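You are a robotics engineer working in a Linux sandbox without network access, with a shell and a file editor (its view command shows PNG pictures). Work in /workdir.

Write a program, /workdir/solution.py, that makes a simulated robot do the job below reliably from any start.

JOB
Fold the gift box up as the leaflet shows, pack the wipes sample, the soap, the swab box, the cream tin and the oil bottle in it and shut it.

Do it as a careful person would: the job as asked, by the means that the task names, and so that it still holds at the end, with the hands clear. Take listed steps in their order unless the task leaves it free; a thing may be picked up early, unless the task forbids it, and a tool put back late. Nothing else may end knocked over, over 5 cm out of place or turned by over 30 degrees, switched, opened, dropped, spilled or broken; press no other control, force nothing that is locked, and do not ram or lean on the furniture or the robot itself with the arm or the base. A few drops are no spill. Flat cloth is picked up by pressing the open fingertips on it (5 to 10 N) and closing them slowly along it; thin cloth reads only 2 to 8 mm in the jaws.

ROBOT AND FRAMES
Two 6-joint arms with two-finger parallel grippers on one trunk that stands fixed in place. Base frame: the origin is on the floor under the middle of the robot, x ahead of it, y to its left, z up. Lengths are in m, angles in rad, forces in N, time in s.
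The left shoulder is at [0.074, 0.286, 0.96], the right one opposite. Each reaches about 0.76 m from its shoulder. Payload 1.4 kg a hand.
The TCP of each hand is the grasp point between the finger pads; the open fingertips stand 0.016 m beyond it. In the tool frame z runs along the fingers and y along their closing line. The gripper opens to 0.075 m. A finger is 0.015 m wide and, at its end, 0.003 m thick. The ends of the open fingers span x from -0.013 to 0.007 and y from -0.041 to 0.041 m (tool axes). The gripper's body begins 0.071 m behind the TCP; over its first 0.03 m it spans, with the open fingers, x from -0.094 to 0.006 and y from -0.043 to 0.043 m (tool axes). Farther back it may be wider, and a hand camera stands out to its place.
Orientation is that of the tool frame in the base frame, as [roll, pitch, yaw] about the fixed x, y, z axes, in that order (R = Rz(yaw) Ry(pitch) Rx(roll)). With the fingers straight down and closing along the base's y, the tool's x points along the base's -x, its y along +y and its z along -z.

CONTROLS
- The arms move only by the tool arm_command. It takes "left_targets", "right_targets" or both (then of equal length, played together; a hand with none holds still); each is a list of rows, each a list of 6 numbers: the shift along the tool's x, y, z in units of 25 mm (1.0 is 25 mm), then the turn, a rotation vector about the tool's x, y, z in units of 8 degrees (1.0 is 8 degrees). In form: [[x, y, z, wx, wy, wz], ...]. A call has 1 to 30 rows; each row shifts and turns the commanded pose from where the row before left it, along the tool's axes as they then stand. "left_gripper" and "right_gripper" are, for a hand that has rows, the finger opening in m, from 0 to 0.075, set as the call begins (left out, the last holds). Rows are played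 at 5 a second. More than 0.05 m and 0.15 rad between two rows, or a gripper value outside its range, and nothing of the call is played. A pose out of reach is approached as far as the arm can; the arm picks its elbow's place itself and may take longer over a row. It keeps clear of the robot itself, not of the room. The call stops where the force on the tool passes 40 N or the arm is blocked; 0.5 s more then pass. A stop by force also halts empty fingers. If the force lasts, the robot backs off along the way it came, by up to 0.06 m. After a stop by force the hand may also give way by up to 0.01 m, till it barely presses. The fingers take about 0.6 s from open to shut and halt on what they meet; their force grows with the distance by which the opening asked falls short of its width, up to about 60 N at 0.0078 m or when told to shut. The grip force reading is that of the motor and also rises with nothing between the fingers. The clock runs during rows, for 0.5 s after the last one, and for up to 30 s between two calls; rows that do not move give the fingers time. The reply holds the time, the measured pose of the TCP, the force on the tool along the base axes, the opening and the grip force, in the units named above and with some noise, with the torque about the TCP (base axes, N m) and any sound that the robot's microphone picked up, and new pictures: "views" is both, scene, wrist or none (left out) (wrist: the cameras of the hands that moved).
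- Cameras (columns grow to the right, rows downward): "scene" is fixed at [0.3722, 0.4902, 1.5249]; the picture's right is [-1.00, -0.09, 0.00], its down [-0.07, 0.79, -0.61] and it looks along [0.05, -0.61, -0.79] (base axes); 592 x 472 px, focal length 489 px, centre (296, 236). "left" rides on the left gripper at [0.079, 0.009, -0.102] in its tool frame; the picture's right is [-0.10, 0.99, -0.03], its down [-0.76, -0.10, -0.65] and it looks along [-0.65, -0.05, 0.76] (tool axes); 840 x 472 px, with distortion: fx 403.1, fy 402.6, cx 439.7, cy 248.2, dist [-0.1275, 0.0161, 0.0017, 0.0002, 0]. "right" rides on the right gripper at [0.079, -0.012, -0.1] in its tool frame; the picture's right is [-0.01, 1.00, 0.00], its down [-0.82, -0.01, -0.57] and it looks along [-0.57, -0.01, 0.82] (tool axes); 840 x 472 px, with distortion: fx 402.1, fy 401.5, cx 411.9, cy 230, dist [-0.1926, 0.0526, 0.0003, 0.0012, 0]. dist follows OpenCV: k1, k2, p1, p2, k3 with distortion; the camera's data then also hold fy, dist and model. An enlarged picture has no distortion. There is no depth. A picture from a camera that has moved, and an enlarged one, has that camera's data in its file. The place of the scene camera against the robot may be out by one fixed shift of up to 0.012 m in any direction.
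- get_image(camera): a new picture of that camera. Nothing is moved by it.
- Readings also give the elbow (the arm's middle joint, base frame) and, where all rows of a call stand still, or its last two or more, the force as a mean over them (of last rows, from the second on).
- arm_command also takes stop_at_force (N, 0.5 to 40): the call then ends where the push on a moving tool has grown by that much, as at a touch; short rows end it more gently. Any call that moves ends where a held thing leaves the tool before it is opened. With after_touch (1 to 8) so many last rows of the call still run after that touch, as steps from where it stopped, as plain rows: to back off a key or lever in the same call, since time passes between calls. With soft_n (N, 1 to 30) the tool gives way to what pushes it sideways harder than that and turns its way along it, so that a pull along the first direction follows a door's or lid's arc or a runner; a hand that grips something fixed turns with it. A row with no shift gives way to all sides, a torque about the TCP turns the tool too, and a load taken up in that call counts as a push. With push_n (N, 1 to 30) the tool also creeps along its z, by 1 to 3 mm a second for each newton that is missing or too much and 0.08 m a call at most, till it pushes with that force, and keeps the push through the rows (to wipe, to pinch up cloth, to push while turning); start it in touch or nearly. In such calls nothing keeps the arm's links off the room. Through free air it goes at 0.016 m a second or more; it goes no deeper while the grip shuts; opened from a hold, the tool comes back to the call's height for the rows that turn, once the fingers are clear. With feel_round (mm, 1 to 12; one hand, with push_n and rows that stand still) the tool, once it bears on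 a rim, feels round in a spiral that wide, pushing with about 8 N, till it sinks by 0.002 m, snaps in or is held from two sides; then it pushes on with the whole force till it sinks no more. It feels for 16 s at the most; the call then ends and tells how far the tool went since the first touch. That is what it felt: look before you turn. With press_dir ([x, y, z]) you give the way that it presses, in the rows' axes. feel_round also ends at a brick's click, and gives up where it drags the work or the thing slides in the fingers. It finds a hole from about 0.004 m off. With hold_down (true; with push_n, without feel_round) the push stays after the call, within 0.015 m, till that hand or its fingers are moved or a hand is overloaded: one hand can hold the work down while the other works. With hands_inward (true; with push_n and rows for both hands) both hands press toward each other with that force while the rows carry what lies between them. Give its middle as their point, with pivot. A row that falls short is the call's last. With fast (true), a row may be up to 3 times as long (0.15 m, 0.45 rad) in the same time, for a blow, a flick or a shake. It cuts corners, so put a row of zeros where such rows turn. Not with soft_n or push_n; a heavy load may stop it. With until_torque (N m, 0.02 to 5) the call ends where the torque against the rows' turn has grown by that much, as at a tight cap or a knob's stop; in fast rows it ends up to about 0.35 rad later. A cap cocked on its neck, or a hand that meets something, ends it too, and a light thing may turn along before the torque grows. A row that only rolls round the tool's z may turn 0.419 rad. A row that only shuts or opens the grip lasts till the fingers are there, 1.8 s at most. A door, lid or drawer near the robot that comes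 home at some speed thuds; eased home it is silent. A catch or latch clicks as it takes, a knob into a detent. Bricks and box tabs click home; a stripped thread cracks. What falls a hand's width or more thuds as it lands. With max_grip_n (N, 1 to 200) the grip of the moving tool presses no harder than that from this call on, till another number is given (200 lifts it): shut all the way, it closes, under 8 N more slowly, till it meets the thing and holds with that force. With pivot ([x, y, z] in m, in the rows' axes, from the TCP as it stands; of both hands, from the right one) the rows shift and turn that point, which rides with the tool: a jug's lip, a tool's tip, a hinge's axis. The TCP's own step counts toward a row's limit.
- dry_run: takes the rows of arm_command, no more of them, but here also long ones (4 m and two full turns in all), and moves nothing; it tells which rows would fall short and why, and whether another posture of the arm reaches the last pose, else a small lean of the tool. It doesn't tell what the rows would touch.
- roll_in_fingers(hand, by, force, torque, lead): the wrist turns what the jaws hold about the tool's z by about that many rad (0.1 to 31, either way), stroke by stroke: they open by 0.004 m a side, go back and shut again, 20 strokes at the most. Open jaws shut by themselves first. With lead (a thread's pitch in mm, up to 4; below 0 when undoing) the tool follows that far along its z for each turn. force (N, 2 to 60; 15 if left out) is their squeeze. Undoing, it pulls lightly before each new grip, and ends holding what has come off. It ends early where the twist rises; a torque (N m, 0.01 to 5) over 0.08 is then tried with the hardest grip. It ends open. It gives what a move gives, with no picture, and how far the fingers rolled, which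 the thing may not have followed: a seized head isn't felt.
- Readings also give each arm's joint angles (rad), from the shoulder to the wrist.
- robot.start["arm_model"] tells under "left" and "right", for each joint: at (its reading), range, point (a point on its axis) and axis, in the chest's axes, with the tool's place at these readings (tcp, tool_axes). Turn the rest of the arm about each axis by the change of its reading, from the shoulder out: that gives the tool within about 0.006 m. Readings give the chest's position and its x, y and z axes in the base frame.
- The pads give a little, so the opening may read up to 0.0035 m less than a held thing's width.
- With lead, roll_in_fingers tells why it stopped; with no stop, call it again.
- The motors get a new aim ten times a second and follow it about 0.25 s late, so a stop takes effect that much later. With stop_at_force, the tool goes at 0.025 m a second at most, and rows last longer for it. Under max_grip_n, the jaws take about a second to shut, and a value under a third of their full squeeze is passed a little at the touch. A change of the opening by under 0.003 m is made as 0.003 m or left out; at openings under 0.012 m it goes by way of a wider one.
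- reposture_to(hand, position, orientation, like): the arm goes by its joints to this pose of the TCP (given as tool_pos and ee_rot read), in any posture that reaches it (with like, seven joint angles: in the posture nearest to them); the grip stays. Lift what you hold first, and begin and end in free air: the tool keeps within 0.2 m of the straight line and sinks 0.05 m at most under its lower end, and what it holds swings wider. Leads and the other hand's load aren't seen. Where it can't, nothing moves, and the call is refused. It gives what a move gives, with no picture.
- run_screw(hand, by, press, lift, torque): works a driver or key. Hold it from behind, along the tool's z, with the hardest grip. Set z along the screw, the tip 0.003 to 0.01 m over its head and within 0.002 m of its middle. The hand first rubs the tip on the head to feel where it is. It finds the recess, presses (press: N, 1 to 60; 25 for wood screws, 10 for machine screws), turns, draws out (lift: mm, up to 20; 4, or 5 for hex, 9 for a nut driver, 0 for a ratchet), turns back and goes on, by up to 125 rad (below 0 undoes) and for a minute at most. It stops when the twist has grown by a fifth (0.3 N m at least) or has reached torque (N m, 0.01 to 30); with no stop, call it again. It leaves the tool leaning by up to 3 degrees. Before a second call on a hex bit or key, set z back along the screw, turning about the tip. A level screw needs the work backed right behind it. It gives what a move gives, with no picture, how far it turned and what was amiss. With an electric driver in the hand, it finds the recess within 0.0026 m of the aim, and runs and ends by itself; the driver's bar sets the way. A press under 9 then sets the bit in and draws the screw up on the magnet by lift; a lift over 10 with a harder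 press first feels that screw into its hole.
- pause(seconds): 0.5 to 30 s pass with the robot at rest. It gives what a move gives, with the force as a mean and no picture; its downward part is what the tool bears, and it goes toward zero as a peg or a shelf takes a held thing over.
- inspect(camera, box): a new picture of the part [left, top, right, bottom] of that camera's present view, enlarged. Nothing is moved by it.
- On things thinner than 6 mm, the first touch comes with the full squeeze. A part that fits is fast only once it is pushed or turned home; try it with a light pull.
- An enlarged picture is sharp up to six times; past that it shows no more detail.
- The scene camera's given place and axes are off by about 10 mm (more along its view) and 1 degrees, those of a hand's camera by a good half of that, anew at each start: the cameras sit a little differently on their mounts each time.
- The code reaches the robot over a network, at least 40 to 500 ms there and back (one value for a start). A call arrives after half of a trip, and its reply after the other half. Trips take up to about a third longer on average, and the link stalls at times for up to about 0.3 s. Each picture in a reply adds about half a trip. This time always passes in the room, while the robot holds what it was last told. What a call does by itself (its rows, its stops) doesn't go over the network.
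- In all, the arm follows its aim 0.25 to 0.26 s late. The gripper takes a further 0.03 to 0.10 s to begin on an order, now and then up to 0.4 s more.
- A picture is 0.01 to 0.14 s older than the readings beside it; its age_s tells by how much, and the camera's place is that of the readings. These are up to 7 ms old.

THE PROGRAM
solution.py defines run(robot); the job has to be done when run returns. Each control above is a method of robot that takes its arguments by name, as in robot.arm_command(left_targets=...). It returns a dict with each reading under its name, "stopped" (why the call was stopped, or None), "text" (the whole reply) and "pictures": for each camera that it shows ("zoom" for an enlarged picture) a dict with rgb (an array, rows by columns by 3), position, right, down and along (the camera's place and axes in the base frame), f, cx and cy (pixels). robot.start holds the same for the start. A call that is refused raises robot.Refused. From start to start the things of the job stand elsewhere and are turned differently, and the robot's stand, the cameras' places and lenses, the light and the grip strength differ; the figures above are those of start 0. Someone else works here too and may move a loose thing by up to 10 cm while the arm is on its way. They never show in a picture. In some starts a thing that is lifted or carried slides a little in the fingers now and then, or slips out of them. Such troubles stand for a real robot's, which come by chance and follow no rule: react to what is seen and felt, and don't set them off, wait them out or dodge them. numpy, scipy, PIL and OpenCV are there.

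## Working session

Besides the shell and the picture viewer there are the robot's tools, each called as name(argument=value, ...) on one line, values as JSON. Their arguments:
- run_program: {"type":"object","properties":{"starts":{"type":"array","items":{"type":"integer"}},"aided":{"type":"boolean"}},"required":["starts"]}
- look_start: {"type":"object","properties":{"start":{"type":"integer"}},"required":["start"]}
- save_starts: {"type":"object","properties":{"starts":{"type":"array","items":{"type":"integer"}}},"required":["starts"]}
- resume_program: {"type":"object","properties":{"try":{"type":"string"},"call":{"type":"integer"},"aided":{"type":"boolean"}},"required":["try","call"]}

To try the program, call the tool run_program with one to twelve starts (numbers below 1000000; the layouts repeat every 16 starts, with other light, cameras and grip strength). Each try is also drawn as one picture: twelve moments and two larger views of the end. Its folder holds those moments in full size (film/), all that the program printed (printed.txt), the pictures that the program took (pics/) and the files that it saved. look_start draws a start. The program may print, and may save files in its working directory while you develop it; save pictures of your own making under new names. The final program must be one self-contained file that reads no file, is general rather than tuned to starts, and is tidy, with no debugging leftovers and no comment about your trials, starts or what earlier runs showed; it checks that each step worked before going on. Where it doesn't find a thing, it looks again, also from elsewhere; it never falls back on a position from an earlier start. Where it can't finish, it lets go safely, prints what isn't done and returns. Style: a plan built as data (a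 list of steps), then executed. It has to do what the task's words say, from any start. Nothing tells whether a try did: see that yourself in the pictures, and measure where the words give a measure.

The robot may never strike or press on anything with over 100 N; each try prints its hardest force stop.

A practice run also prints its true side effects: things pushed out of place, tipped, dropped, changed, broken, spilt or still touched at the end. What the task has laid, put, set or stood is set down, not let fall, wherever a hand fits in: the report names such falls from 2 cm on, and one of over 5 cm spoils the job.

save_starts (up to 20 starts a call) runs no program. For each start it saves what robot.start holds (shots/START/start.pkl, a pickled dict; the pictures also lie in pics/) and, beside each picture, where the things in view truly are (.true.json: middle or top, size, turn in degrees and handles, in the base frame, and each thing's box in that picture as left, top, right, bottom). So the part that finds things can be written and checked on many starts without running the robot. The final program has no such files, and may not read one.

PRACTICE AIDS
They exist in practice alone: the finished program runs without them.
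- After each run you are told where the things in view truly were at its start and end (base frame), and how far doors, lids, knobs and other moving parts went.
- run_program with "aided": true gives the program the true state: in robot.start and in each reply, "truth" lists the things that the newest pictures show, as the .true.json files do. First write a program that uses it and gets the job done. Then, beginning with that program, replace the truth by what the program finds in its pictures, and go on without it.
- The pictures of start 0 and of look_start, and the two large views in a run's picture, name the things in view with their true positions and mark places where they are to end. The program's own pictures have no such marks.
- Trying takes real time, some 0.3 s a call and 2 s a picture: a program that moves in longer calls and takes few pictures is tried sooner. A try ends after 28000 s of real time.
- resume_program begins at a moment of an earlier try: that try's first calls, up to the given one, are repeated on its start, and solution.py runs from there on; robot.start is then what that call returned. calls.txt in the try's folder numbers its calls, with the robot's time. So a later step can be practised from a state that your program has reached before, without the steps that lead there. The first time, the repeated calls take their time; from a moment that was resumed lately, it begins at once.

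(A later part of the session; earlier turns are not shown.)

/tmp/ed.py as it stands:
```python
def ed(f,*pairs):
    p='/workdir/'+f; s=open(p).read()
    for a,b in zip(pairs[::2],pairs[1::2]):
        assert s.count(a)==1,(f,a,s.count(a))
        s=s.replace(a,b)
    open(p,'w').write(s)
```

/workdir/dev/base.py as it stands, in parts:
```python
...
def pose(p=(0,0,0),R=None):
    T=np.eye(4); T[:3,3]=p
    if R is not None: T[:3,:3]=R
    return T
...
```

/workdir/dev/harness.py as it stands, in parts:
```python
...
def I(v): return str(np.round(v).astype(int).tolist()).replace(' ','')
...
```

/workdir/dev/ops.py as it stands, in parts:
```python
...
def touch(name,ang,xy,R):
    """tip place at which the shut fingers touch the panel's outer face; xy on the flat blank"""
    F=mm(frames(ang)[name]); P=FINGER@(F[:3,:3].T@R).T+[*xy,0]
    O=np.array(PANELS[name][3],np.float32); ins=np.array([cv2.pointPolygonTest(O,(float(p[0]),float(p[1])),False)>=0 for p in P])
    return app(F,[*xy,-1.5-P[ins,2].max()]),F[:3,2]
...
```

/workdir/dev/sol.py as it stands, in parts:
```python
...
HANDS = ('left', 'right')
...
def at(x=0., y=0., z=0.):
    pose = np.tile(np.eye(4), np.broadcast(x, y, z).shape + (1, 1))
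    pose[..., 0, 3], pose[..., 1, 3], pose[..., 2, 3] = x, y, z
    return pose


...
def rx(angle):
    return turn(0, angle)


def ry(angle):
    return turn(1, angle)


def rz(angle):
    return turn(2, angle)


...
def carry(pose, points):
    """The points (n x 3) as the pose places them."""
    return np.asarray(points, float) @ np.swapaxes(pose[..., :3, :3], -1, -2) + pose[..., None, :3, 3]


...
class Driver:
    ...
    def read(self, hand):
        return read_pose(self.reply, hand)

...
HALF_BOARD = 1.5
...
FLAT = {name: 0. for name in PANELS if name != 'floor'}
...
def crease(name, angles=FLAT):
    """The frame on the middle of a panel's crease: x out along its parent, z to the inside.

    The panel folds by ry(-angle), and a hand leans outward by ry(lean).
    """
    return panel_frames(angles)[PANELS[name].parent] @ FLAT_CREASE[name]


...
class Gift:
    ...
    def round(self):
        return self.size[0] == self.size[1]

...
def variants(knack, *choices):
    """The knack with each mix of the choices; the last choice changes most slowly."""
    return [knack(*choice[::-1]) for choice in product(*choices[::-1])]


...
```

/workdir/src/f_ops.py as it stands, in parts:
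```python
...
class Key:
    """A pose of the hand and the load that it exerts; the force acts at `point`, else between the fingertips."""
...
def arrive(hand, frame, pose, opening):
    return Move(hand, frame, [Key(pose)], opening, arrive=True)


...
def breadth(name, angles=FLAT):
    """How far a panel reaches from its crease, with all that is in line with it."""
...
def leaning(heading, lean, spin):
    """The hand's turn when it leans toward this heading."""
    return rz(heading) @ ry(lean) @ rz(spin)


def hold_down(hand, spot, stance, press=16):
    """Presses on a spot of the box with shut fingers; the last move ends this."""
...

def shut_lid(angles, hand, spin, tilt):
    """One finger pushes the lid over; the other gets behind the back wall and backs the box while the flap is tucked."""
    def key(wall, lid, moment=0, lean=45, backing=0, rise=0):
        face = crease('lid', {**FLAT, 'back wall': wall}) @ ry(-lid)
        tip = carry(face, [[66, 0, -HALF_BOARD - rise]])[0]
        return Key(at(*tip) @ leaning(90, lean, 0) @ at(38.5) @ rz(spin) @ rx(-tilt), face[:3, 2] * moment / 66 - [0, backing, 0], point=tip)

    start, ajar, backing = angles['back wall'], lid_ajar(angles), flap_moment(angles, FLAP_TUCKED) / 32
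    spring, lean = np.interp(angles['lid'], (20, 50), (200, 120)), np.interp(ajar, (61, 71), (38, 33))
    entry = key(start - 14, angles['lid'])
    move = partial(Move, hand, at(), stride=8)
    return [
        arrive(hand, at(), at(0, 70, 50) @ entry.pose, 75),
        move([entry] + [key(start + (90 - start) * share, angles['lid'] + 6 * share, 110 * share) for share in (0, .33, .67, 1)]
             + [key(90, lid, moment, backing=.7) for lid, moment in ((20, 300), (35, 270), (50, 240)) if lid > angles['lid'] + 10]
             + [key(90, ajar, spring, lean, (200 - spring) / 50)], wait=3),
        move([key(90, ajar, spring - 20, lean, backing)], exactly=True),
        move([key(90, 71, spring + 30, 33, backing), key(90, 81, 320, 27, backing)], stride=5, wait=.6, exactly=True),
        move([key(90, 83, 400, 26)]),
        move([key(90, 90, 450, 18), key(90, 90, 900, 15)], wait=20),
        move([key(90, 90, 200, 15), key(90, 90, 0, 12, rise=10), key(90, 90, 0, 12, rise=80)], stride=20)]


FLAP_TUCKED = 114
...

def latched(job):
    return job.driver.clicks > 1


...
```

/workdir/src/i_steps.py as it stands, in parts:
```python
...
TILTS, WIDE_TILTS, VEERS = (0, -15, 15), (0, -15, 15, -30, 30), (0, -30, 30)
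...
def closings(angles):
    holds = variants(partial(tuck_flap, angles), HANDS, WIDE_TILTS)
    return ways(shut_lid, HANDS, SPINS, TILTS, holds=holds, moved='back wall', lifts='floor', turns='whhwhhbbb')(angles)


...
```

```bash
cd /workdir && cat dev/harness.py dev/rebuild.py dev/spoil.py dev/close.py dev/shutgeo.py dev/cl; cat dev/todo.txt; cat dev/build; ls runs | tail -8
```

```text
import sys,pickle,glob,time,os
sys.path.insert(0,'/workdir/dev')
import sol
from sol import *
np.set_printoptions(precision=1,suppress=True,linewidth=170)
TRUE={n:'gift box '+{'flap':'lid flap','left wing':'left lid wing','right wing':'right lid wing'}.get(n,n) for n in FLAT}
SH={n:''.join(w[0] for w in n.split()) if ' ' in n else n for n in FLAT}
def P(*a):
    with open('out.txt','a') as f: print(*a,file=f)
def load(run):
    out=[]
    with open(glob.glob(f"/workdir/runs/{run if '_' in run else run+'*'}/log.pkl")[0],'rb') as f:
        while True:
            try: out.append(pickle.load(f))
            except EOFError: return out
def tr(d):
    s=' '.join(f"{SH[k]}={d[v]['now']:.0f}" for k,v in TRUE.items() if v in d and abs(d[v]['now'])>1.5); b=d.get('gift box')
    return (f"box {np.round(np.array(b['centre'])*1000).astype(int)} {b['yaw']:.0f} "+(f"tilt {b['tilt']} " if b['tilt'] else '') if b else '')+s
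class Tap:
    def __init__(s,robot,n=0):
        s.r=robot; s.start=robot.start; s.Refused=robot.Refused; s.n=n; s.truth={}; s.note('start',{},robot.start)
    def note(s,name,kw,r):
        if 'heard' in r: P('  heard',r['heard'])
        for t in r.get('truth') or []: s.truth[t['name']]=dict(t,_n=s.n)
        with open('log.pkl','ab') as f: pickle.dump(dict(n=s.n,name=name,kw=kw,r=dict(r,pictures={k:dict(p,rgb=cv2.imencode('.jpg',np.uint8(p['rgb']))[1]) for k,p in (r.get('pictures') or {}).items()})),f)
    def __getattr__(s,name):
        if name.startswith('__'): raise AttributeError(name)
        def f(**kw):
            r=getattr(s.r,name)(**kw); s.n+=1; s.note(name,kw,r); return r
        return f
def save(w,tag='',quiet=False):
    t=w.driver.robot; w.driver.robot=None; w.driver.reply=dict(w.driver.reply)
    pickle.dump((w.__dict__,t.truth),open(f'ck{t.n}.pkl','wb')); w.driver.robot=t
    if not quiet: P('ck',t.n,tag,'t',w.driver.reply['clock'])
def ck(run,n=None,cls=None):
    f=sorted(glob.glob(f"/workdir/runs/{run if '_' in run else run+'*'}/ck{n or '*'}.pkl"),key=os.path.getmtime)[0]
    w=object.__new__(cls or Worker); w.__dict__,w.truth0=pickle.load(open(f,'rb')); w.feared={}; return w
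def restore(robot,run,n,cls=None):
    w=ck(run,n,cls); w.driver.robot=Tap(robot,n); w.driver.robot.truth={**w.truth0,**({} if hasattr(type(robot),'mock') else w.driver.robot.truth)}; return w

def true_place(T):
    b=T['gift box']; c=np.array(b['centre'])*1000; yaw=b['yaw']
    v=[]
    for k in ('front wall','back wall','left side','right side'):
        t=T.get(TRUE[k])
        if t and t.get('_n')==b.get('_n'):
            d=np.array(t['pivot'])*1000-c; h=PANELS[k].hinge; v.append((wrap(atan2(d[1],d[0])-atan2(h[1],h[0])-yaw),norm(np.array(h))**2))
    if v: yaw+=np.clip(sum(a*b for a,b in v)/(sum(b for a,b in v)+80**2),-.5,.5)
    return at(c[0],c[1],0)@rz(yaw)

def _get(v): return dict(v.__dict__,rgb=cv2.imencode('.png',v.rgb,[cv2.IMWRITE_PNG_COMPRESSION,1])[1])
def _set(v,d): v.__dict__.update(d); v.other_arm=np.r_[[v.other_arm[2]]*6,v.other_arm] if d.get('other_arm') is not None and len(v.other_arm)==19 else d.get('other_arm'); v.rgb=v.rgb if v.rgb.ndim==3 else cv2.imdecode(v.rgb,1)
View.__getstate__,View.__setstate__=_get,_set
def short(A,B={}): return ' '.join(f'{SH[k]}={v:.0f}' for k,v in A.items() if abs(v-B.get(k,0))>2.5)
def I(v): return str(np.round(v).astype(int).tolist()).replace(' ','')
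class Dev(Planner):
    """aided: the box comes from the truth. lines: S step, T trouble, rest indented"""
    aided=True; shots=(); i=0
    def true_state(s):
        T=s.driver.robot.truth
        if not hasattr(s,'fix'): s.fix=at(*s.place[:2])@rz(s.place[2])@inv(true_place(T))
        return place_of(s.fix@true_place(T)),{k:T[v]['now'] if v in T else 0 for k,v in TRUE.items()}
    def zoom(s,pts=None):
        v=s.scene0; u=v.project(carry(s.box,box_points(s.angles) if pts is None else pts)); lo,hi=u.min(0)-14,u.max(0)+14
        with suppress(s.driver.robot.Refused): s.driver.robot.inspect(camera='scene',box=[int(max(0,lo[0])),int(max(0,lo[1])),int(min(v.rgb.shape[1],hi[0])),int(min(v.rgb.shape[0],hi[1]))])
    def survey(s):
        s.scene0=View(s.driver.robot.start['pictures']['scene']); super().survey()
        P('S survey',I(s.place),round(s.table,1),len(s.sightings),len(s.gifts))
        if s.driver.robot.truth: s.true_state()
        save(s); s.views=s.sightings=[]
    def track(s,views):
        T=s.driver.robot.truth; rec=dict(n=s.driver.robot.n,views=views,table=s.table,place=s.place,angles=dict(s.angles),expected=dict(s.expected),gifts=dict(s.gifts))
        out=A,ag,sure=super().track(views); rec['found']=s.place,A; e=''
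        if T:
            p,B=rec['true']=s.true_state(); rec['stale']=[n for n in FLAT if T.get(TRUE[n],{}).get('_n',-1)<rec['n']-2]; rec['tilt']=T['gift box']['tilt']
            e=f"err {I(wrap(s.place-p))} {short({k:A[k]-B[k] for k in A if abs(A[k]-B[k])>4})}"
        P('  look',rec['n'],len(views),f'{ag:.2f}','' if sure else 'UNSURE',e)
        with open('looks.pkl','ab') as f: pickle.dump(rec,f)
        return out
    def confirm_box(s,hand):
        p=s.place; super().confirm_box(hand); P('  hover',np.round(s.place-p,1))
    def confirm(s,name,hand):
        try: super().confirm(name,hand)
        finally:
            t=s.driver.robot.truth.get(name)
            if t: P('  gift',name,I(s.gifts.get(name,[0])),'true',I(place_of(s.fix@at(*np.array(t['centre'][:2])*1000)@rz(t['yaw']))),t['tilt'],t['foot_top_z'])
    def say(s,hand,tag='',key=None):
        d=s.driver; r=d.reply; H=inv(s.box)@s.arms[hand].true_pose(d.read(hand)); F=-s.box[:3,:3].T@r.get(hand+'_mean force',r[hand+'_ft_force'])
        e=f"d{I(H[:3,3]-key.pose[:3,3])} {norm(to_vector(inv(H)@key.pose)[3:]):.0f}deg"; T=d.robot.truth; ch=[]
        if T:
            now={k:T[v]['now'] for k,v in TRUE.items() if v in T}; last=getattr(s,'_last',{}); b=T['gift box']; now['box']=(*np.round(np.array(b['centre'])*1000).astype(int).tolist(),int(b['yaw']),b['tilt'])
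            ch=[k for k in now if k not in last or np.abs(np.subtract(now[k],last[k])).max()>1.1]; s._last={**last,**{k:now[k] for k in ch}}
        P(' ',d.robot.n,tag,hand[0],e,'F'+I(F),f"o{d.opening(hand):.1f} g{r[hand+'_grip_force']:.0f}",*[f"{SH[k]}={now[k]:.0f}" if k!='box' else I(now[k]) for k in ch if last])
    def do(s,m,frame):
        s.i+=1
        if m.unless and m.unless(s): return
        try: super().do(m,frame)
        finally:
            for p in (m,m.together):
                if p and not m.arrive: s.say(p.hand,s.i,p.keys[-1].placed(inv(s.box)@frame))
        if s.i in s.shots: s.zoom()
    def make_way(s,moves,frame):
        s.i=-1; k=moves[1 if len(moves)>1 and moves[1].hand==moves[0].hand else 0].keys[-1]
        P('  way',moves[0].hand,I(k.pose[:3,3]),'z',I(k.pose[:3,2]*10),'y',I(k.pose[:3,1]*10),'q',I(s.arms[moves[0].hand].joints(frame@k.pose))); super().make_way(moves,frame)
    def slide_for(s,*a):
        t=time.time(); m,way=super().slide_for(*a); P('M slide',m[0].hand,I(s.place),'->',I(place_of(way[-1])),f'{time.time()-t:.0f}s'); return m,way
    def put_aside(s,name,k,**kw):
        a=s.gifts[name]; super().put_aside(name,k,**kw); P('M aside',name,I(a),I(s.gifts[name]))
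    def attempt(s,step):
        A=dict(s.angles); n=s.driver.robot.n; super().attempt(step); save(s,quiet=True)
        P(f"S {n}-{s.driver.robot.n} {SH.get(step.part,step.part)} {step.what.split()[0]} {I(s.place)} {short(s.angles,A)}{'' if step.done(s) else ' FAILED'}")
def _print(*a):
    if a[0].startswith('  '): P('T',*a)
sol.print=_print
def resume(robot,run,n,cls=Dev):
    w=restore(robot,run,n,cls); w._last={}; w.missed={}; w.views=w.sightings=[]; return w
def plan_of(w):
    if not hasattr(w,'sides'): w.sides=order_of_sides(w)
    return make_plan(*w.sides)
def go(w,first=0,last=None):
    t=time.time(); plan=plan_of(w)[first:last]
    try: execute(w,plan)
    except Lost as e: P('T lost',e)
    w.park(); P('S end',[p.part for p in plan[:1]],'clock',w.driver.reply['clock'],'real',round(time.time()-t),'cpu',round(time.process_time()),'MB',__import__('resource').getrusage(0).ru_maxrss//1000)
SP=(0,180)
def resume_any(robot,cks):
    """cks: {run: n}; picks the one whose box is where robot.start shows it"""
    r=robot.start; T={t['name']:t for t in r['truth']}
    def off(run):
        U=ck(run,cks[run],Dev).truth0
        return norm(np.subtract(U['gift box']['centre'],T['gift box']['centre']))
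    run=min(cks,key=off); w=resume(robot,run,cks[run]); w.cramped=False; w.__dict__.setdefault('trims',{h:np.zeros(3) for h in HANDS}); return w
"""state of an unaided try, rebuilt from its pictures"""
import sys,json; sys.path.insert(0,'/workdir/dev')
from harness import *
class Stub:
    Refused=Exception
    def __init__(s,start): s.start=start
def files(run): return {int(os.path.basename(f).split('_')[0]):f for f in glob.glob(f'/workdir/runs/{run}/pics/*.png') if 'scene' not in f and '000_' not in f[-14:][:5]}
def view(w,run,n,other=None,opening=75):
    f=files(run)[n]; hand=f.split('_')[-1][:-4]; p=dict(json.load(open(f[:-4]+'.json')),rgb=cv2.imread(f)[...,::-1].copy()); lens=w.lenses[hand]
    v=View(p,hand,None,opening); v.read=v.given@inv(inv(lens.read)@lens.given)
    v.other_arm=arm_balls(OTHER[hand],joints_for(OTHER[hand],view(w,run,other).read) if other else PARKED[OTHER[hand]])
    return w.corrected(v)
def rebuilt(run):
    f=f'/workdir/runs/{run}/state.pkl'
    w=Dev(Stub(pickle.load(open(f"/workdir/shots/{run.split('start')[1]}/start.pkl",'rb'))))
    if os.path.exists(f): w.__dict__.update(pickle.load(open(f,'rb'))); return w
    F=files(run); ns=[n for n in sorted(F) if n]; k=next(i for i,n in enumerate(ns) if 'right' in F[n])-8
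    scene=[View(w.driver.robot.start['pictures']['scene'])]; v=view(w,run,ns[k-1])
    for veer,place in product((0,-20,20,-40,40),(find_blank(scene,w.table)[0],find_blank([v],w.table)[0])):
        found=camera_on_blank(v,inv(w.on_table(place)@at(y=50)@rz(veer)@at(y=-50))@v.pose,90)
        if found: w.place=place_of(v.pose@inv(found[0])); break
    o=''
    for i,n in enumerate(ns[k:k+26]):
        v=view(w,run,n); c=len(w.sightings)
        if i<16 and i%8>4: w.views.append(v)
        else: w.note_blank(v); o+=v.hand[0]+str(len(w.sightings)-c)+' '
    w.map_table(); print(o,w.place,w.table,w.gifts,*[w.arms[h].errors for h in HANDS],sep='\n')
    pickle.dump({k:v for k,v in w.__dict__.items() if k not in('driver','views')},open(f,'wb')); return w
if __name__=='__main__':
    for r in sys.argv[1:]: rebuilt(r)
import sys; sys.path.insert(0,'/workdir/dev')
from harness import *
good=sol.tuck_flap
def bad(*a):
    m=good(*a)
    return m[:3]+[replace(x,frame=at(0,-55,30),exactly=False) for x in m[3:]]
class D(Dev):
    spoil=1; dy=dz=0
    def confirm_box(s,hand):
        super().confirm_box(hand)
        if s.closing: s.move_box(s.place+np.r_[s.box[:2,1]*s.dy,0])
    def attempt(s,step):
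        s.closing=step.part=='lid'
        if not s.closing or not s.spoil: return super().attempt(step)
        sol.tuck_flap=bad; super().attempt(step); sol.tuck_flap=good
        s.spoil-=int(s.angles['lid']>20)
def run(robot):
    w=D(Tap(robot)); w.persist(w.survey); go(w)
import sys; sys.path.insert(0,'/workdir/dev')
from spoil import *
def run(robot):
    L=open('/workdir/dev/todo.txt').read().split('\n'); open('/workdir/dev/todo.txt','w').write('\n'.join(L[1:]))
    name,n,spoil,dy,dz,tries=L[0].split(); P('#',L[0])
    w=resume(robot,name,int(n),D); w.spoil,w.dy=int(spoil),float(dy); w.table+=float(dz)
    steps=[s for s in plan_of(w) if s.part=='lid']
    for _ in range(int(tries)):
        step=pending(w,steps)
        if step: w.attempt(step)
"""shutgeo.py RUN...: flap tip and fingers in the true box frame during closings"""
import sys,re; sys.path.insert(0,'/workdir/dev')
from harness import *
def geo(run,every=True):
    L=open(f'/workdir/runs/{run}/out.txt').read().split('\n'); w=ck(run,None,Dev); T=dict(w.truth0); spans=[]
    for i,l in enumerate(L):
        if l.startswith('S') and 'lid shut' in l:
            j=max(k for k in range(i) if L[k].startswith('  way')); st={int(m[1]):(int(m[2]),m[3]) for m in (re.match(r' +(\d+) (\d+) ([lr]) ',x) for x in L[j:i][::-1]) if m}
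            if len(st)>5: spans.append((st,l))
    for e in load(run):
        for t in e['r'].get('truth') or []: T[t['name']]=dict(t,_n=e['n'])
        for st,l in spans:
            ns=sorted(st)
            if ns[1]<=e['n']<=ns[-2] and (e['n'] in st or every and e['n']<ns[-3]):
                A={a:T[v]['now'] if v in T else 89 for a,v in TRUE.items()}; B=at(z=w.table)@w.fix@true_place(T); hf=dict(l='left',r='right')[st[ns[0]][1]]; hl=OTHER[hf]
                Hf,Hl=(inv(B)@w.arms[h].true_pose(read_pose(e['r'],h)) for h in (hf,hl))
                face=crease('flap',A)@ry(-A['flap']); tip=carry(face,[[breadth('flap',A),0,-HALF_BOARD]])[0]
                c=carry(inv(face)@Hf,SHUT_FINGERS); t0=carry(inv(face)@Hf,[[0,0,0]])[0]; cc=c[(c[:,0]>0)&(c[:,0]<breadth('flap',A))]; touch=cc[cc[:,2].argmax()] if len(cc) else np.zeros(3)+99
                tips=carry(Hl,[[-38.5,0,0],[38.5,0,0]]); tips=tips[np.argsort(tips[:,1])]; q=carry(inv(crease('lid',A)@ry(-A['lid'])),tips[:1])[0]; qb=carry(inv(crease('back wall',A)@ry(-A['back wall'])),tips[1:])[0]
                yield f"{e['n']} {st.get(e['n'],' ')[0]} bw{A['back wall']:.0f} lid{A['lid']:.0f} flap{A['flap']:.0f} tip{I(tip[1:])} | {hf[0]}{I(Hf[1:3,3])} r{t0[0]:.0f} touch r{touch[0]:.0f} pen{touch[2]+1.5:.1f} | lidfinger r{q[0]:.0f} pen{q[2]+1.5:.1f} back r{qb[0]:.0f} pen{qb[2]+1.5:.1f}"+(' '+l if e['n']==ns[-2] else '')
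if __name__=='__main__':
    for run in sys.argv[1:]: print(run,*geo(run),sep='\n')
#!/bin/bash
for r in "$@"; do grep -h "^[#ST]\| [6-8] [lr] " runs/${r}*/out.txt | cut -c1-130 | sed 's/ o[0-9.]* g[0-9]*//; s/ [0-9]deg//; s/ [lr][bf]e=[0-9]*//g; s/ [lr]w=[0-9]*//g; s/^ *[0-9]* //'; done
#!/bin/bash
cd /workdir; python - <<'P'
import glob
open('dev/sol.py','w').write('\n\n'.join(open(f).read() for f in sorted(glob.glob('src/*.py'))))
P
115_start169
115_start170
115_start171
115_start172
115_start173
115_start174
115_start175
117_start168
```

```bash
cd /workdir && cat src/a_geom.py src/b_arm.py
```

```text
"""Folds the gift box, packs the five gifts into it and shuts it.

Lengths are in mm, angles in degrees, forces in N and moments in N mm. Poses are 4 x 4 matrices;
most functions also take stacks of them.
"""
import re
from contextlib import suppress
from dataclasses import dataclass, replace
from functools import partial
from itertools import product, takewhile

import cv2
import numpy as np
from scipy.optimize import least_squares
from scipy.sparse import csr_matrix
from scipy.sparse.csgraph import dijkstra
from scipy.spatial.transform import Rotation

HANDS = ('left', 'right')
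SPINS, ALL_SPINS = (0, 180), (0, 90, 180, 270)
OTHER = {'left': 'right', 'right': 'left'}


class Mishap(Exception):
    """A step went wrong, and may be tried again."""


class OutOfReach(Mishap):
    """An arm could not follow its path."""


class NoRoom(Mishap):
    """No place of the box allows a step."""


class Lost(Exception):
    """The job cannot go on."""


# A fit fails with one of the latter two where a picture shows nothing of use.
TROUBLES = Mishap, ValueError, cv2.error


# ---------------------------------------------------------------- poses

def at(x=0., y=0., z=0.):
    pose = np.tile(np.eye(4), np.broadcast(x, y, z).shape + (1, 1))
    pose[..., 0, 3], pose[..., 1, 3], pose[..., 2, 3] = x, y, z
    return pose


def cos(angle):
    return np.cos(np.radians(angle))


def sin(angle):
    return np.sin(np.radians(angle))


def atan2(y, x):
    return np.degrees(np.arctan2(y, x))


def wrap(angle):
    return (angle + 180) % 360 - 180


def turn(axis, angle):
    i, j = (axis + 1) % 3, (axis + 2) % 3
    pose = np.tile(np.eye(4), np.shape(angle) + (1, 1))
    pose[..., i, i] = pose[..., j, j] = cos(angle)
    pose[..., j, i] = sin(angle)
    pose[..., i, j] = -pose[..., j, i]
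    return pose


def rx(angle):
    return turn(0, angle)


def ry(angle):
    return turn(1, angle)


def rz(angle):
    return turn(2, angle)


def inv(pose):
    return np.linalg.inv(pose)


def norm(vectors):
    return np.linalg.norm(vectors, axis=-1)


def carry(pose, points):
    """The points (n x 3) as the pose places them."""
    return np.asarray(points, float) @ np.swapaxes(pose[..., :3, :3], -1, -2) + pose[..., None, :3, 3]


def from_vector(vector):
    """The pose given by a shift and a rotation vector."""
    pose = at(*vector[:3])
    pose[:3, :3] = cv2.Rodrigues(np.radians(vector[3:]))[0]
    return pose


def to_vector(pose):
    return np.concatenate([pose[..., :3, 3], Rotation.from_matrix(pose[..., :3, :3]).as_rotvec(degrees=True)], -1)


def place_of(pose):
    """The x, y and yaw of a pose on the table."""
    return np.r_[pose[:2, 3], atan2(pose[1, 0], pose[0, 0])]


def blend(start, end, share):
    return start @ from_vector(to_vector(inv(start) @ end) * share)


def in_batches(function, stack):
    """The function's values for a tall stack, worked out in little memory."""
    return np.concatenate([function(stack[first:first + 500]) for first in range(0, len(stack), 500)] + [[]])
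# ---------------------------------------------------------------- arms
# The hand's frame has its origin between the fingertips, z up the fingers, x along their closing
# line and y toward the camera.

TOOL_TO_HAND = at(z=16) @ rx(180) @ rz(-90)
WRIST_TO_HAND = at(166.3, 0, -44) @ ry(90) @ TOOL_TO_HAND
LINKS = [(at(), 2), (at(20), 1), (at(z=264), 1), (at(245, 0, 60), 1), (at(74), 2), (at(), 0)]
SHOULDER = {'left': at(60, 300, 960), 'right': at(60, -300, 960)}
JOINT_RANGE = np.array([[-148, -88, -68, -88, -88, -118], [148, 118, 85, 88, 88, 118]])
JOINT_STIFFNESS = np.radians([70e3, 70e3, 65e3, 12e3, 10.5e3, 10e3])
HAND_BALLS = np.array([[-36, -3, 7], [36, -3, 7], [-44, -6, 60], [44, -6, 60], [-22, -61, 80], [22, -61, 80],
                       [0, 0, 6], [0, -20, 41], [0, -44, 81], [0, -44, 116], [0, -44, 156], [0, 87, 127], [0, 40, 124]])
WRIST_BALLS = np.array([[74, 0, 0], [100, 0, -45], [70, 0, 50], [45, 0, 5]])
BALL_RADII = np.array([14, 14, 24, 24, 52, 52] + [14, 27, 50, 47, 35, 21, 15] + [40, 30, 48, 54] + [55, 49, 44, 44] + [45, 45, 45, 55])
OF_HAND, OF_FOREARM, OF_UPPER_ARM, BUT_FINGERS = slice(0, 16), slice(15, 21), slice(21, 25), slice(6, 25)
TRUNK, COLUMN_RADIUS = np.array([156, 440, 852]), 85


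def arm_frames(hand, joints):
    """The frame after each joint, then that of the hand."""
    frames = [SHOULDER[hand]]
    for i, (link, axis) in enumerate(LINKS):
        frames.append(frames[-1] @ link @ turn(axis, joints[..., i]))
    return frames[1:] + [frames[-1] @ WRIST_TO_HAND]


def hand_pose(hand, joints):
    return arm_frames(hand, joints)[-1]


def joints_for(hand, pose):
    """Inverse kinematics. For a pose out of reach the elbow is given past its stretched angle."""
    wrist = inv(SHOULDER[hand]) @ pose @ inv(WRIST_TO_HAND)
    swing = atan2(wrist[..., 1, 3], wrist[..., 0, 3])
    wrist = rz(-swing) @ wrist
    pitch = wrap(atan2(-wrist[..., 2, 0], wrist[..., 0, 0]) - 90) + 90
    yaw = np.degrees(np.arcsin(np.clip(wrist[..., 1, 0], -1, 1)))
    roll = atan2(-wrist[..., 1, 2], wrist[..., 1, 1])
    out, up = wrist[..., 0, 3] - 20 - 74 * cos(pitch), wrist[..., 2, 3] + 74 * sin(pitch)
    forearm = np.hypot(245, 60)
    stretch = (out ** 2 + up ** 2 - 264 ** 2 - forearm ** 2) / (2 * 264 * forearm)
    bend = np.degrees(np.arccos(np.clip(stretch, -1, 1))) - 100 * np.maximum(stretch - 1, 0)
    shoulder = atan2(out, up) - atan2(forearm * sin(bend), 264 + forearm * cos(bend))
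    elbow = bend - atan2(245, 60)
    return np.stack([swing, shoulder, elbow, pitch - shoulder - elbow, yaw, roll], -1)


def joint_room(joints):
    """Degrees left to the nearest joint stop, or to a nearly stretched elbow."""
    to_stop = np.minimum(joints - JOINT_RANGE[0], JOINT_RANGE[1] - joints).min(-1)
    return np.minimum(to_stop, (joints[..., 2] + 62) / 2)


def strained(hand, joints, force, moment):
    """The aims at which the soft joints, standing at these angles, exert this load at the fingertips."""
    frames = arm_frames(hand, joints)
    torques = [(frame[..., :3, axis] * (moment + np.cross(frames[-1][..., :3, 3] - frame[..., :3, 3], force))).sum(-1)
               for frame, (_, axis) in zip(frames, LINKS)]
    return joints + np.stack(torques, -1) / JOINT_STIFFNESS


def arm_balls(hand, joints):
    """Middles of the balls that enclose the hand, the forearm and the upper arm."""
    frames = arm_frames(hand, joints)
    forearm = carry(frames[2], [[245 * share, 0, 60 * min(1, 4 * share)] for share in (1, .75, .5, .25)])
    upper_arm = carry(frames[1], [[0, 0, z] for z in (264, 176, 88, 0)])
    return np.concatenate([carry(frames[-1], HAND_BALLS), carry(frames[3], WRIST_BALLS), forearm, upper_arm], -2)


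def arms_apart(balls, others, own=BUT_FINGERS, theirs=BUT_FINGERS):
    gaps = norm(balls[..., own, None, :] - others[..., None, theirs, :]) - BALL_RADII[own, None] - BALL_RADII[theirs]
    return gaps.min((-1, -2))


def trunk_room(balls):
    """The least gap between the hand and the trunk, the mast behind the shoulders or its own arm."""
    hand = balls[..., OF_HAND, :]
    beyond = np.stack([hand[..., 0], np.abs(hand[..., 1]), hand[..., 2]], -1) - TRUNK
    to_trunk = norm(np.maximum(beyond, 0)) + np.minimum(beyond.max(-1), 0)
    gaps = np.minimum(to_trunk, hand[..., 0] - 10) - BALL_RADII[OF_HAND]
    return np.minimum(gaps.min(-1), arms_apart(balls, balls, OF_HAND, OF_UPPER_ARM))


class Arm:
    """Tells how an arm truly stands for a reading, and what to command for a true pose."""

    ERROR_SPREAD = np.array([1, 1, 1, 3, 3, 1] + [6, 6, 6, .4, .4, .4] + [5, 5, 5, .7, .7, .7])

    def __init__(self, hand):
        self.hand = hand
        self.errors = np.zeros(18)

    def mount(self):
        return SHOULDER[self.hand] @ from_vector(self.errors[6:12]) @ inv(SHOULDER[self.hand])

    def true_pose(self, read):
        return self.mount() @ hand_pose(self.hand, joints_for(self.hand, read) + self.errors[:6])

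    def true_camera(self, read, camera):
        return self.true_pose(read) @ inv(read) @ camera @ from_vector(self.errors[12:])

    def joints(self, pose):
        return joints_for(self.hand, inv(self.mount()) @ pose) - self.errors[:6]

    def command(self, pose, force, moment):
        """The pose to command so that the soft arm comes to this pose, exerting this load."""
        joints = strained(self.hand, self.joints(pose), force, moment)
        return hand_pose(self.hand, np.clip(joints, *(JOINT_RANGE * .995)))


def read_pose(reply, hand):
    tool = at(*np.multiply(reply[hand + '_tool_pos'], 1000))
    tool[:3, :3] = Rotation.from_euler('xyz', reply[hand + '_ee_rot']).as_matrix()
    return tool @ TOOL_TO_HAND


def grip_of(hand, opening, squeeze=200):
    return {} if opening is None else {hand + '_gripper': min(opening, 75) / 1000, 'max_grip_n': squeeze}


class Driver:
    """Sends paths to the robot and keeps track of what it was last told."""

    def __init__(self, robot):
        self.robot = robot
        self.reply = robot.start
        self.commanded = {hand: self.read(hand) for hand in HANDS}
        self.clicks = self.stops_in_a_row = 0

    def read(self, hand):
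        return read_pose(self.reply, hand)

    def opening(self, hand):
        return self.reply[hand + '_opening'] * 1000

    def joints(self, hand):
        return joints_for(hand, self.commanded[hand])

    def rows_through(self, hand, poses, stride=40, swing=8):
        """The path through the poses, cut into rows of at most that shift and turn."""
        rows, last = [], self.commanded[hand]
        for pose in poses:
            step = to_vector(inv(last) @ pose)
            count = int(max(norm(step[:3]) / stride, norm(step[3:]) / swing)) + 1
            rows += [blend(last, pose, (i + 1) / count) for i in range(count)]
            last = pose
        return rows

    def send(self, paths, grip):
        """Plays the rows in one call, and tells why it was stopped, if it was."""
        targets = {}
        for hand, rows in paths.items():
            tools = np.array([self.commanded[hand], *rows]) @ inv(TOOL_TO_HAND)
            targets[hand + '_targets'] = (to_vector(inv(tools[:-1]) @ tools[1:]) / [25, 25, 25, 8, 8, 8]).tolist()
        try:
            self.reply = self.robot.arm_command(**targets, **grip)
        except self.robot.Refused as refusal:
            raise Mishap(f'a move was refused ({refusal})') from None
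        self.clicks += str(self.reply.get('heard')).count('click')
        self.commanded.update({hand: rows[-1] for hand, rows in paths.items()})
        if any('out of reach' in key for key in self.reply):
            self.stay(paths)
            raise OutOfReach('a pose is out of reach')
        return self.reply['stopped'] or 'an arm has gone slack' * any(map(self.slack, HANDS))

    def play(self, paths, wait=0, loosely=False, snaps=False, **grip):
        """Plays the rows of one hand or of both, and waits at the last.

        After a stop that is allowed, both hands take up their loads again; one whose hold keeps slipping stays where it is.
        """
        count = max(map(len, paths.values()))
        paths = {hand: [rows[i * len(rows) // count] for i in range(count)] + rows[-1:] * round(5 * wait) for hand, rows in paths.items()}
        stop = self.send({hand: rows[:30] for hand, rows in paths.items()}, grip)
        self.stops_in_a_row = self.stops_in_a_row + 1 if stop else 0
        if stop:
            rest = {hand: [self.commanded[hand]] for hand in HANDS}
            self.stay(HANDS)
            slip = re.search(r'row (\d+).*left the tool', stop)
            if not (snaps or slip and loosely) or self.stops_in_a_row > 10:
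                raise Mishap(f'a move ended early ({stop})')
            for hand, rows in paths.items():
                stays = snaps or self.stops_in_a_row > 3 and hand + ' hand' in stop
                rest[hand] = [self.commanded[hand]] if stays else rows[max(int(slip[1]), 1) - 1:]
            self.play({hand: self.rows_through(hand, rows, 20) for hand, rows in rest.items()}, loosely=True, **grip)
        elif count + round(5 * wait) > 30:
            self.play({hand: rows[30:] for hand, rows in paths.items()}, 0, loosely, snaps)

    def stay(self, hands):
        self.commanded.update({hand: self.read(hand) for hand in hands})
        for hand in hands:
            self.anchor(hand)

    def anchor(self, hand):
        """Sends the commanded pose in full: rows are only steps from it, and any stop shifts it by an untold amount."""
        tool = self.commanded[hand] @ inv(TOOL_TO_HAND)
        with suppress(self.robot.Refused):
            self.reply = {**self.reply, **self.robot.reposture_to(
                hand=hand, position=(tool[:3, 3] / 1000).tolist(), like=self.reply[hand + '_joint angles'],
                orientation=Rotation.from_matrix(tool[:3, :3]).as_euler('xyz').tolist())}

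    def slack(self, hand):
        """Whether the hand is farther from its commanded pose than its load explains, as after a stop between calls."""
        return norm((self.commanded[hand] - self.read(hand))[:3, 3]) > 50 + 9 * norm(np.array(self.reply[hand + '_ft_force']))
```

```bash
cd /workdir && grep -n "FINGER_HEIGHTS\|def finger_width" -A3 src/d_view.py src/e_room.py | head -30; python dev/shutgeo.py 117_start168 | cut -c1-170; diff <(cat dev/sol.py) dev/sol_114.py && echo same
```

```text
src/e_room.py:3:FINGER_HEIGHTS, FINGER_THICKNESS = [0, 12, 25, 42, 68], [2.5, 3.7, 5, 10, 22]
src/e_room.py-4-TALLEST = 320
src/e_room.py-5-
src/e_room.py-6-
src/e_room.py:7:def finger_width(height):
src/e_room.py-8-    return 12 + .91 * height
src/e_room.py-9-
src/e_room.py-10-
--
src/e_room.py:14:               for z, thickness in zip(FINGER_HEIGHTS, FINGER_THICKNESS) for side in (-1, 1) for share in (0, .5, 1)]
src/e_room.py-15-    return np.array([*fingers, *product((-43, 0, 43), (-94, -44, 6), (87, 125)),
src/e_room.py-16-                     *product((-30, 30), (-74, -14), (165, 215)), *product((-18, 18), (65, 100), (108, 140))])
src/e_room.py-17-
117_start168
959 3 bw91 lid59 flap62 tip[-70,89] | r[-51,49] r41 touch r35 pen41.8 | lidfinger r65 pen-0.8 back r32 pen-3.8
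960 4 bw91 lid59 flap62 tip[-70,88] | r[-98,97] r55 touch r99 pen100.5 | lidfinger r65 pen-1.1 back r32 pen-3.6
961 5 bw91 lid60 flap62 tip[-70,88] | r[-64,105] r21 touch r15 pen-10.2 | lidfinger r65 pen-1.2 back r32 pen-3.6
962   bw84 lid72 flap94 tip[-53,62] | r[-47,85] r13 touch r8 pen2.3 | lidfinger r70 pen-1.8 back r30 pen1.7
963   bw84 lid72 flap94 tip[-53,60] | r[-48,82] r14 touch r9 pen2.3 | lidfinger r70 pen-1.9 back r29 pen1.6
964   bw84 lid73 flap95 tip[-53,59] | r[-49,81] r14 touch r9 pen1.9 | lidfinger r71 pen-1.5 back r29 pen2.5
965   bw84 lid73 flap95 tip[-53,58] | r[-50,79] r15 touch r10 pen1.7 | lidfinger r71 pen-1.6 back r29 pen2.7
966 6 bw85 lid74 flap95 tip[-53,56] | r[-51,76] r16 touch r12 pen1.6 | lidfinger r71 pen-1.6 back r29 pen3.0
967   bw86 lid86 flap92 tip[-55,27] | r[-56,51] r12 touch r8 pen1.9 | lidfinger r72 pen-1.9 back r23 pen2.2
968   bw86 lid86 flap92 tip[-55,27] | r[-56,51] r12 touch r8 pen1.9 | lidfinger r72 pen-1.7 back r23 pen2.3
969   bw86 lid86 flap92 tip[-56,27] | r[-57,51] r12 touch r8 pen1.7 | lidfinger r72 pen-1.7 back r23 pen2.4
970   bw86 lid86 flap91 tip[-56,26] | r[-57,51] r11 touch r8 pen1.7 | lidfinger r72 pen-1.8 back r23 pen2.7
971 7 bw87 lid86 flap91 tip[-56,26] | r[-57,51] r11 touch r7 pen1.7 | lidfinger r72 pen-1.9 back r23 pen2.7
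972 8 bw87 lid94 flap86 tip[-55,9] | r[-125,98] r-50 touch r99 pen100.5 | lidfinger r70 pen-1.6 back r15 pen-0.0
976 9 bw88 lid96 flap84 tip[-55,4] | r[-125,98] r-54 touch r99 pen100.5 | lidfinger r69 pen0.3 back r22 pen-4.4 S 951-983 lid shut [391,7,-24] bw=87 lid=96 flap=88
same
```

```bash
cd /workdir && cat dev/ed.py && python - <<'E'
import sys; sys.path.insert(0,'dev')
from ed import ed
s=open('src/f_ops.py').read()
a=s.index('def shut_lid('); b=s.index('def latched(')
new='''LID_AJAR, FLAP_TUCKED = 61, 112


def flap_stages(angles):
    """The angles of lid and flap while the flap is pushed in. The lid starts so low that even a straight flap points downward."""
    low = float(np.clip(104 - angles['flap'], LID_AJAR, 80))
    stages = (low, 0), (low, 135 - low), (LID_AJAR, 80), (LID_AJAR, 96), (LID_AJAR, FLAP_TUCKED)
    return [(lid, max(flap, min(angles['flap'], 80))) for lid, flap in stages]


def flap_push(angles, flap):
    return float(np.clip((flap - angles['flap']) / 8, 0, 4.2))


def shut_lid(angles, hand, spin, tilt):
    """One finger pushes the lid over; the other gets behind the back wall and backs the box while the flap is tucked."""
    def key(wall, lid, moment=0, lean=45, backing=0, rise=0):
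        face = crease('lid', {**FLAT, 'back wall': wall}) @ ry(-lid)
        tip = carry(face, [[66, 0, -HALF_BOARD - rise]])[0]
        return Key(at(*tip) @ leaning(90, lean, 0) @ at(38.5) @ rz(spin) @ rx(-tilt), face[:3, 2] * moment / 66 - [0, backing, 0], point=tip)

    def backed(lid, flap):
        push, marks = flap_push(angles, flap), (LID_AJAR, 71, 81)
        moment = np.interp(lid, marks, (spring + 20 * push, spring + 30 + 5 * push, 320))
        return key(90, lid, moment, np.interp(lid, marks, (38, 33, 27)), (200 - spring) / 45 + .6 * push)

    start, spring = angles['back wall'], np.interp(angles['lid'], (20, 50), (200, 120))
    entry = key(start - 14, angles['lid'])
    low, _, raised, *arc = (backed(*stage) for stage in flap_stages(angles))
    move = partial(Move, hand, at(), stride=8)
    return [
        arrive(hand, at(), at(0, 70, 50) @ entry.pose, 75),
        move([entry] + [key(start + (90 - start) * share, angles['lid'] + 6 * share, 110 * share) for share in (0, .33, .67, 1)]
             + [key(90, lid, moment, backing=.7) for lid, moment in ((20, 300), (35, 270), (50, 240)) if lid > angles['lid'] + 10]
             + [backed(LID_AJAR, 0)]),
        move([low], exactly=True),
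        move([raised]),
        move(arc, exactly=True),
        move([backed(71, FLAP_TUCKED), backed(81, FLAP_TUCKED)], stride=5, wait=.6, exactly=True),
        move([key(90, 83, 400, 26)]),
        move([key(90, 90, 450, 18), key(90, 90, 900, 15)], wait=20),
        move([key(90, 90, 200, 15), key(90, 90, 0, 12, rise=10), key(90, 90, 0, 12, rise=80)], stride=20)]


def tuck_flap(angles, hand, spin, veer):
    """Steadies the front wall while the lid comes over, then pushes the flap in and leads it down inside that wall like a shoehorn.

    It pushes on the flap's edge: a push on its face would bear the lid down before the flap is bent.
    """
    def key(y, z, lean, push):
        return Key(at(0, y, z) @ rx(lean) @ ry(veer / 2) @ rz(spin), (0, push, 0))

    def at_edge(lid, flap):
        _, y, z = carry(crease('flap', {**FLAT, 'back wall': 90, 'lid': lid}) @ ry(-flap), [[breadth('flap'), 0, -HALF_BOARD]])[0]
        lean = np.interp(flap, (80, FLAP_TUCKED), (4, 15))
        return key(y - 5 + lean / 3, z - 22 + lean / 2, lean, flap_push(angles, flap))

    touch, bent, raised, *arc = (at_edge(*stage) for stage in flap_stages(angles))
    move = partial(Move, hand, at(), stride=8)
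    return [
        *hold_down(hand, (0, -49, 52), leaning(veer - 90, 50, 90), 13),
        move([Key(at(y=-22) @ touch.pose)], stride=20, swing=8, exactly=True),
        move([touch, bent]),
        move([raised]),
        move(arc, exactly=True),
        move([key(-46, 48, 22, 4), key(-49, 46, 27, 3)], stride=5, exactly=True),
        move([key(-59, 60, 30, 0), key(-105, 115, 30, 0)], stride=20)]


'''
open('src/f_ops.py','w').write(s[:a]+new+s[b:])
ed('src/i_steps.py',"variants(partial(tuck_flap, angles), HANDS, WIDE_TILTS)","variants(partial(tuck_flap, angles), HANDS, (90, 270), WIDE_TILTS)")
ed('src/i_steps.py',"turns='whhwhhbbb'","turns='whhwhbhbbbb'")
E
dev/build; grep -n "lid_ajar\|flap_moment" src/*.py; cd dev; python - <<'E'
from harness import *
for A in ({'back wall':47,'lid':0,'flap':58},{'back wall':52,'lid':52,'flap':24}):
    A={**FLAT,**A}
    for m in tuck_flap(A,'right',90,0)[3:]: print([(I(k.pose[1:3,3]),np.round(k.force[1],1)) for k in m.keys])
    for m in shut_lid(A,'left',0,0)[2:6]: print('   ',[(I(k.pose[1:3,3]),np.round(k.force[1:],1)) for k in m.keys])
E
cat mock.py; cat /tmp/mocklist
```

```text
def ed(f,*pairs):
    p='/workdir/'+f; s=open(p).read()
    for a,b in zip(pairs[::2],pairs[1::2]):
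        assert s.count(a)==1,(f,a,s.count(a))
        s=s.replace(a,b)
    open(p,'w').write(s)
[('[-97,68]', np.float64(0.0))]
[('[-75,68]', np.float64(0.0)), ('[-69,60]', np.float64(2.0))]
[('[-67,57]', np.float64(2.8))]
[('[-56,54]', np.float64(4.2)), ('[-45,54]', np.float64(4.2))]
[('[-46,48]', np.float64(4.0)), ('[-49,46]', np.float64(3.0))]
[('[-59,60]', np.float64(0.0)), ('[-105,115]', np.float64(0.0))]
    [('[37,56]', array([-1.5, -2.7]))]
    [('[37,56]', array([-3.5, -3.4]))]
    [('[37,56]', array([-4.6, -3.8])), ('[37,56]', array([-4.6, -3.8]))]
    [('[34,49]', array([-3.8, -3.6])), ('[33,41]', array([-3.3, -4.8]))]
[('[-113,40]', np.float64(0.0))]
[('[-91,40]', np.float64(0.0)), ('[-82,23]', np.float64(3.9))]
[('[-67,57]', np.float64(4.2))]
[('[-56,54]', np.float64(4.2)), ('[-45,54]', np.float64(4.2))]
[('[-46,48]', np.float64(4.0)), ('[-49,46]', np.float64(3.0))]
[('[-59,60]', np.float64(0.0)), ('[-105,115]', np.float64(0.0))]
    [('[33,42]', array([-2.6, -4.5]))]
    [('[37,56]', array([-5.8, -2.7]))]
    [('[37,56]', array([-5.8, -2.7])), ('[37,56]', array([-5.8, -2.7]))]
    [('[34,49]', array([-5.1, -2.4])), ('[33,41]', array([-5.1, -4.8]))]
"""planning only: python mock.py RUN[@call] ..."""
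import sys; sys.path.insert(0,'/workdir/dev')
from harness import *
import harness
OUT=[]; sol.print=lambda t:OUT.append(t) if t.startswith('  ') else None
class Dry(Planner):
    def do(s,m,frame):
        for p in (m,m.together):
            if p: s.driver.commanded[p.hand]=s.rows_of(p,frame)[-1]
    def travel(s,hand,goal,*a,**k): s.driver.commanded[hand]=hand_pose(hand,goal)
    def look(s):
        if len(s.expected)==2 and all('ear' in k for k in s.expected):
            h=min(HANDS,key=lambda h:s.driver.commanded[h][2,3]); y=(inv(s.box)@s.driver.commanded[h])[1,3]; s.expected={k:17 for k in s.expected if ('back' in k)==(y>0)}
        s.angles.update(s.expected); s.driver.clicks=2*(s.angles['inner wall']>80); s.expected={}; s.park(); s.move_box(s.place+s.chance.normal(0,[5,5,2]))
    def confirm(s,*a): pass
    def confirm_box(s,*a): pass
    def let_go(s): pass
    def slide_for(s,*a):
        try: m,way=super().slide_for(*a)
        except Mishap as e:
            L=e.__traceback__.tb_next.tb_frame.f_locals; pl=L['places'].reshape(-1,3); fr=L['free'].ravel(); o=L['order']; idx=np.nonzero(fr)[0][::3]; good=idx[in_batches(a[0],L['frames'][idx])>1.5]
            rg=lambda p:f'{len(p)}'+(I(p.min(0))+I(p.max(0)) if len(p) else '')
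            OUT.append(f" at{I(s.place)} free {fr.sum()} start grips {L['usable'].reshape(len(L['usable']),-1)[:,0]*1} reach {rg(pl[o])} good {rg(pl[good])}"); raise
        OUT.append('>'+I(place_of(way[-1]))); return m,way
    def put_aside(s,name,k,**kw): a=s.gifts[name]; super().put_aside(name,k,**kw); OUT.append(' '+name[:3]+(f'PIN{len(s.grasps(name))}'+I(a) if name in s.pinned else I(s.gifts[name][:2])))
    def uncover(s,name):
        try: return super().uncover(name)
        except Mishap: OUT.append(f' gift{I(s.gifts[name])} box{I(s.place)} {len(s.grasps(name,s.fixed_relief()))} pin{s.pinned}'); raise
    def attempt(s,step): OUT.append('|'+SH.get(step.part,step.part[:5])); super().attempt(step)
def fresh(r,cls):
    w=ck(*r.split('@'),cls=cls)
    if not hasattr(w,'gifts'):
        w.expected={}; w.pinned=set()
        for v in w.views+list(w.lenses.values()): v.opening=75; v.cast=np.zeros(3,np.float32); v.other_arm=arm_balls(OTHER[v.hand],PARKED[OTHER[v.hand]])
    f=f'/tmp/map_{r}.pkl'
    if os.path.exists(f) and os.path.getmtime(f)>os.path.getmtime('/workdir/src/e_room.py'): w.support,w.fixed,w.gifts=pickle.load(open(f,'rb'))
    elif '@' not in r: w.map_table(); pickle.dump((w.support,w.fixed,w.gifts),open(f,'wb'))
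    w.least_leeway=0; w.missed={}; w.cramped=False; w.trims={h:np.zeros(3) for h in HANDS}
    return w
if __name__=='__main__':
  for r in sys.argv[1:]:
    w=fresh(r,Dry); w.park(); OUT[:]=[r,I(w.place)]; t=time.time()
    try: OUT.append(str(execute(w,plan_of(w))))
    except Lost: OUT.append('LOST')
    print(''.join(OUT),f'{time.time()-t:.0f}s',__import__('resource').getrusage(0).ru_maxrss//1000,flush=True)
113_start153@91 113_start157@94 094_start121@92 094_start125@92 104_start148@92 104_start150@90 113_start154@91 113_start159@91 113_start152@92 113_start155@91 113_start156@92 113_start158@92 104_start144@90 104_start145@90 104_start146@91 104_start147@91 104_start149@93 104_start151@90
```

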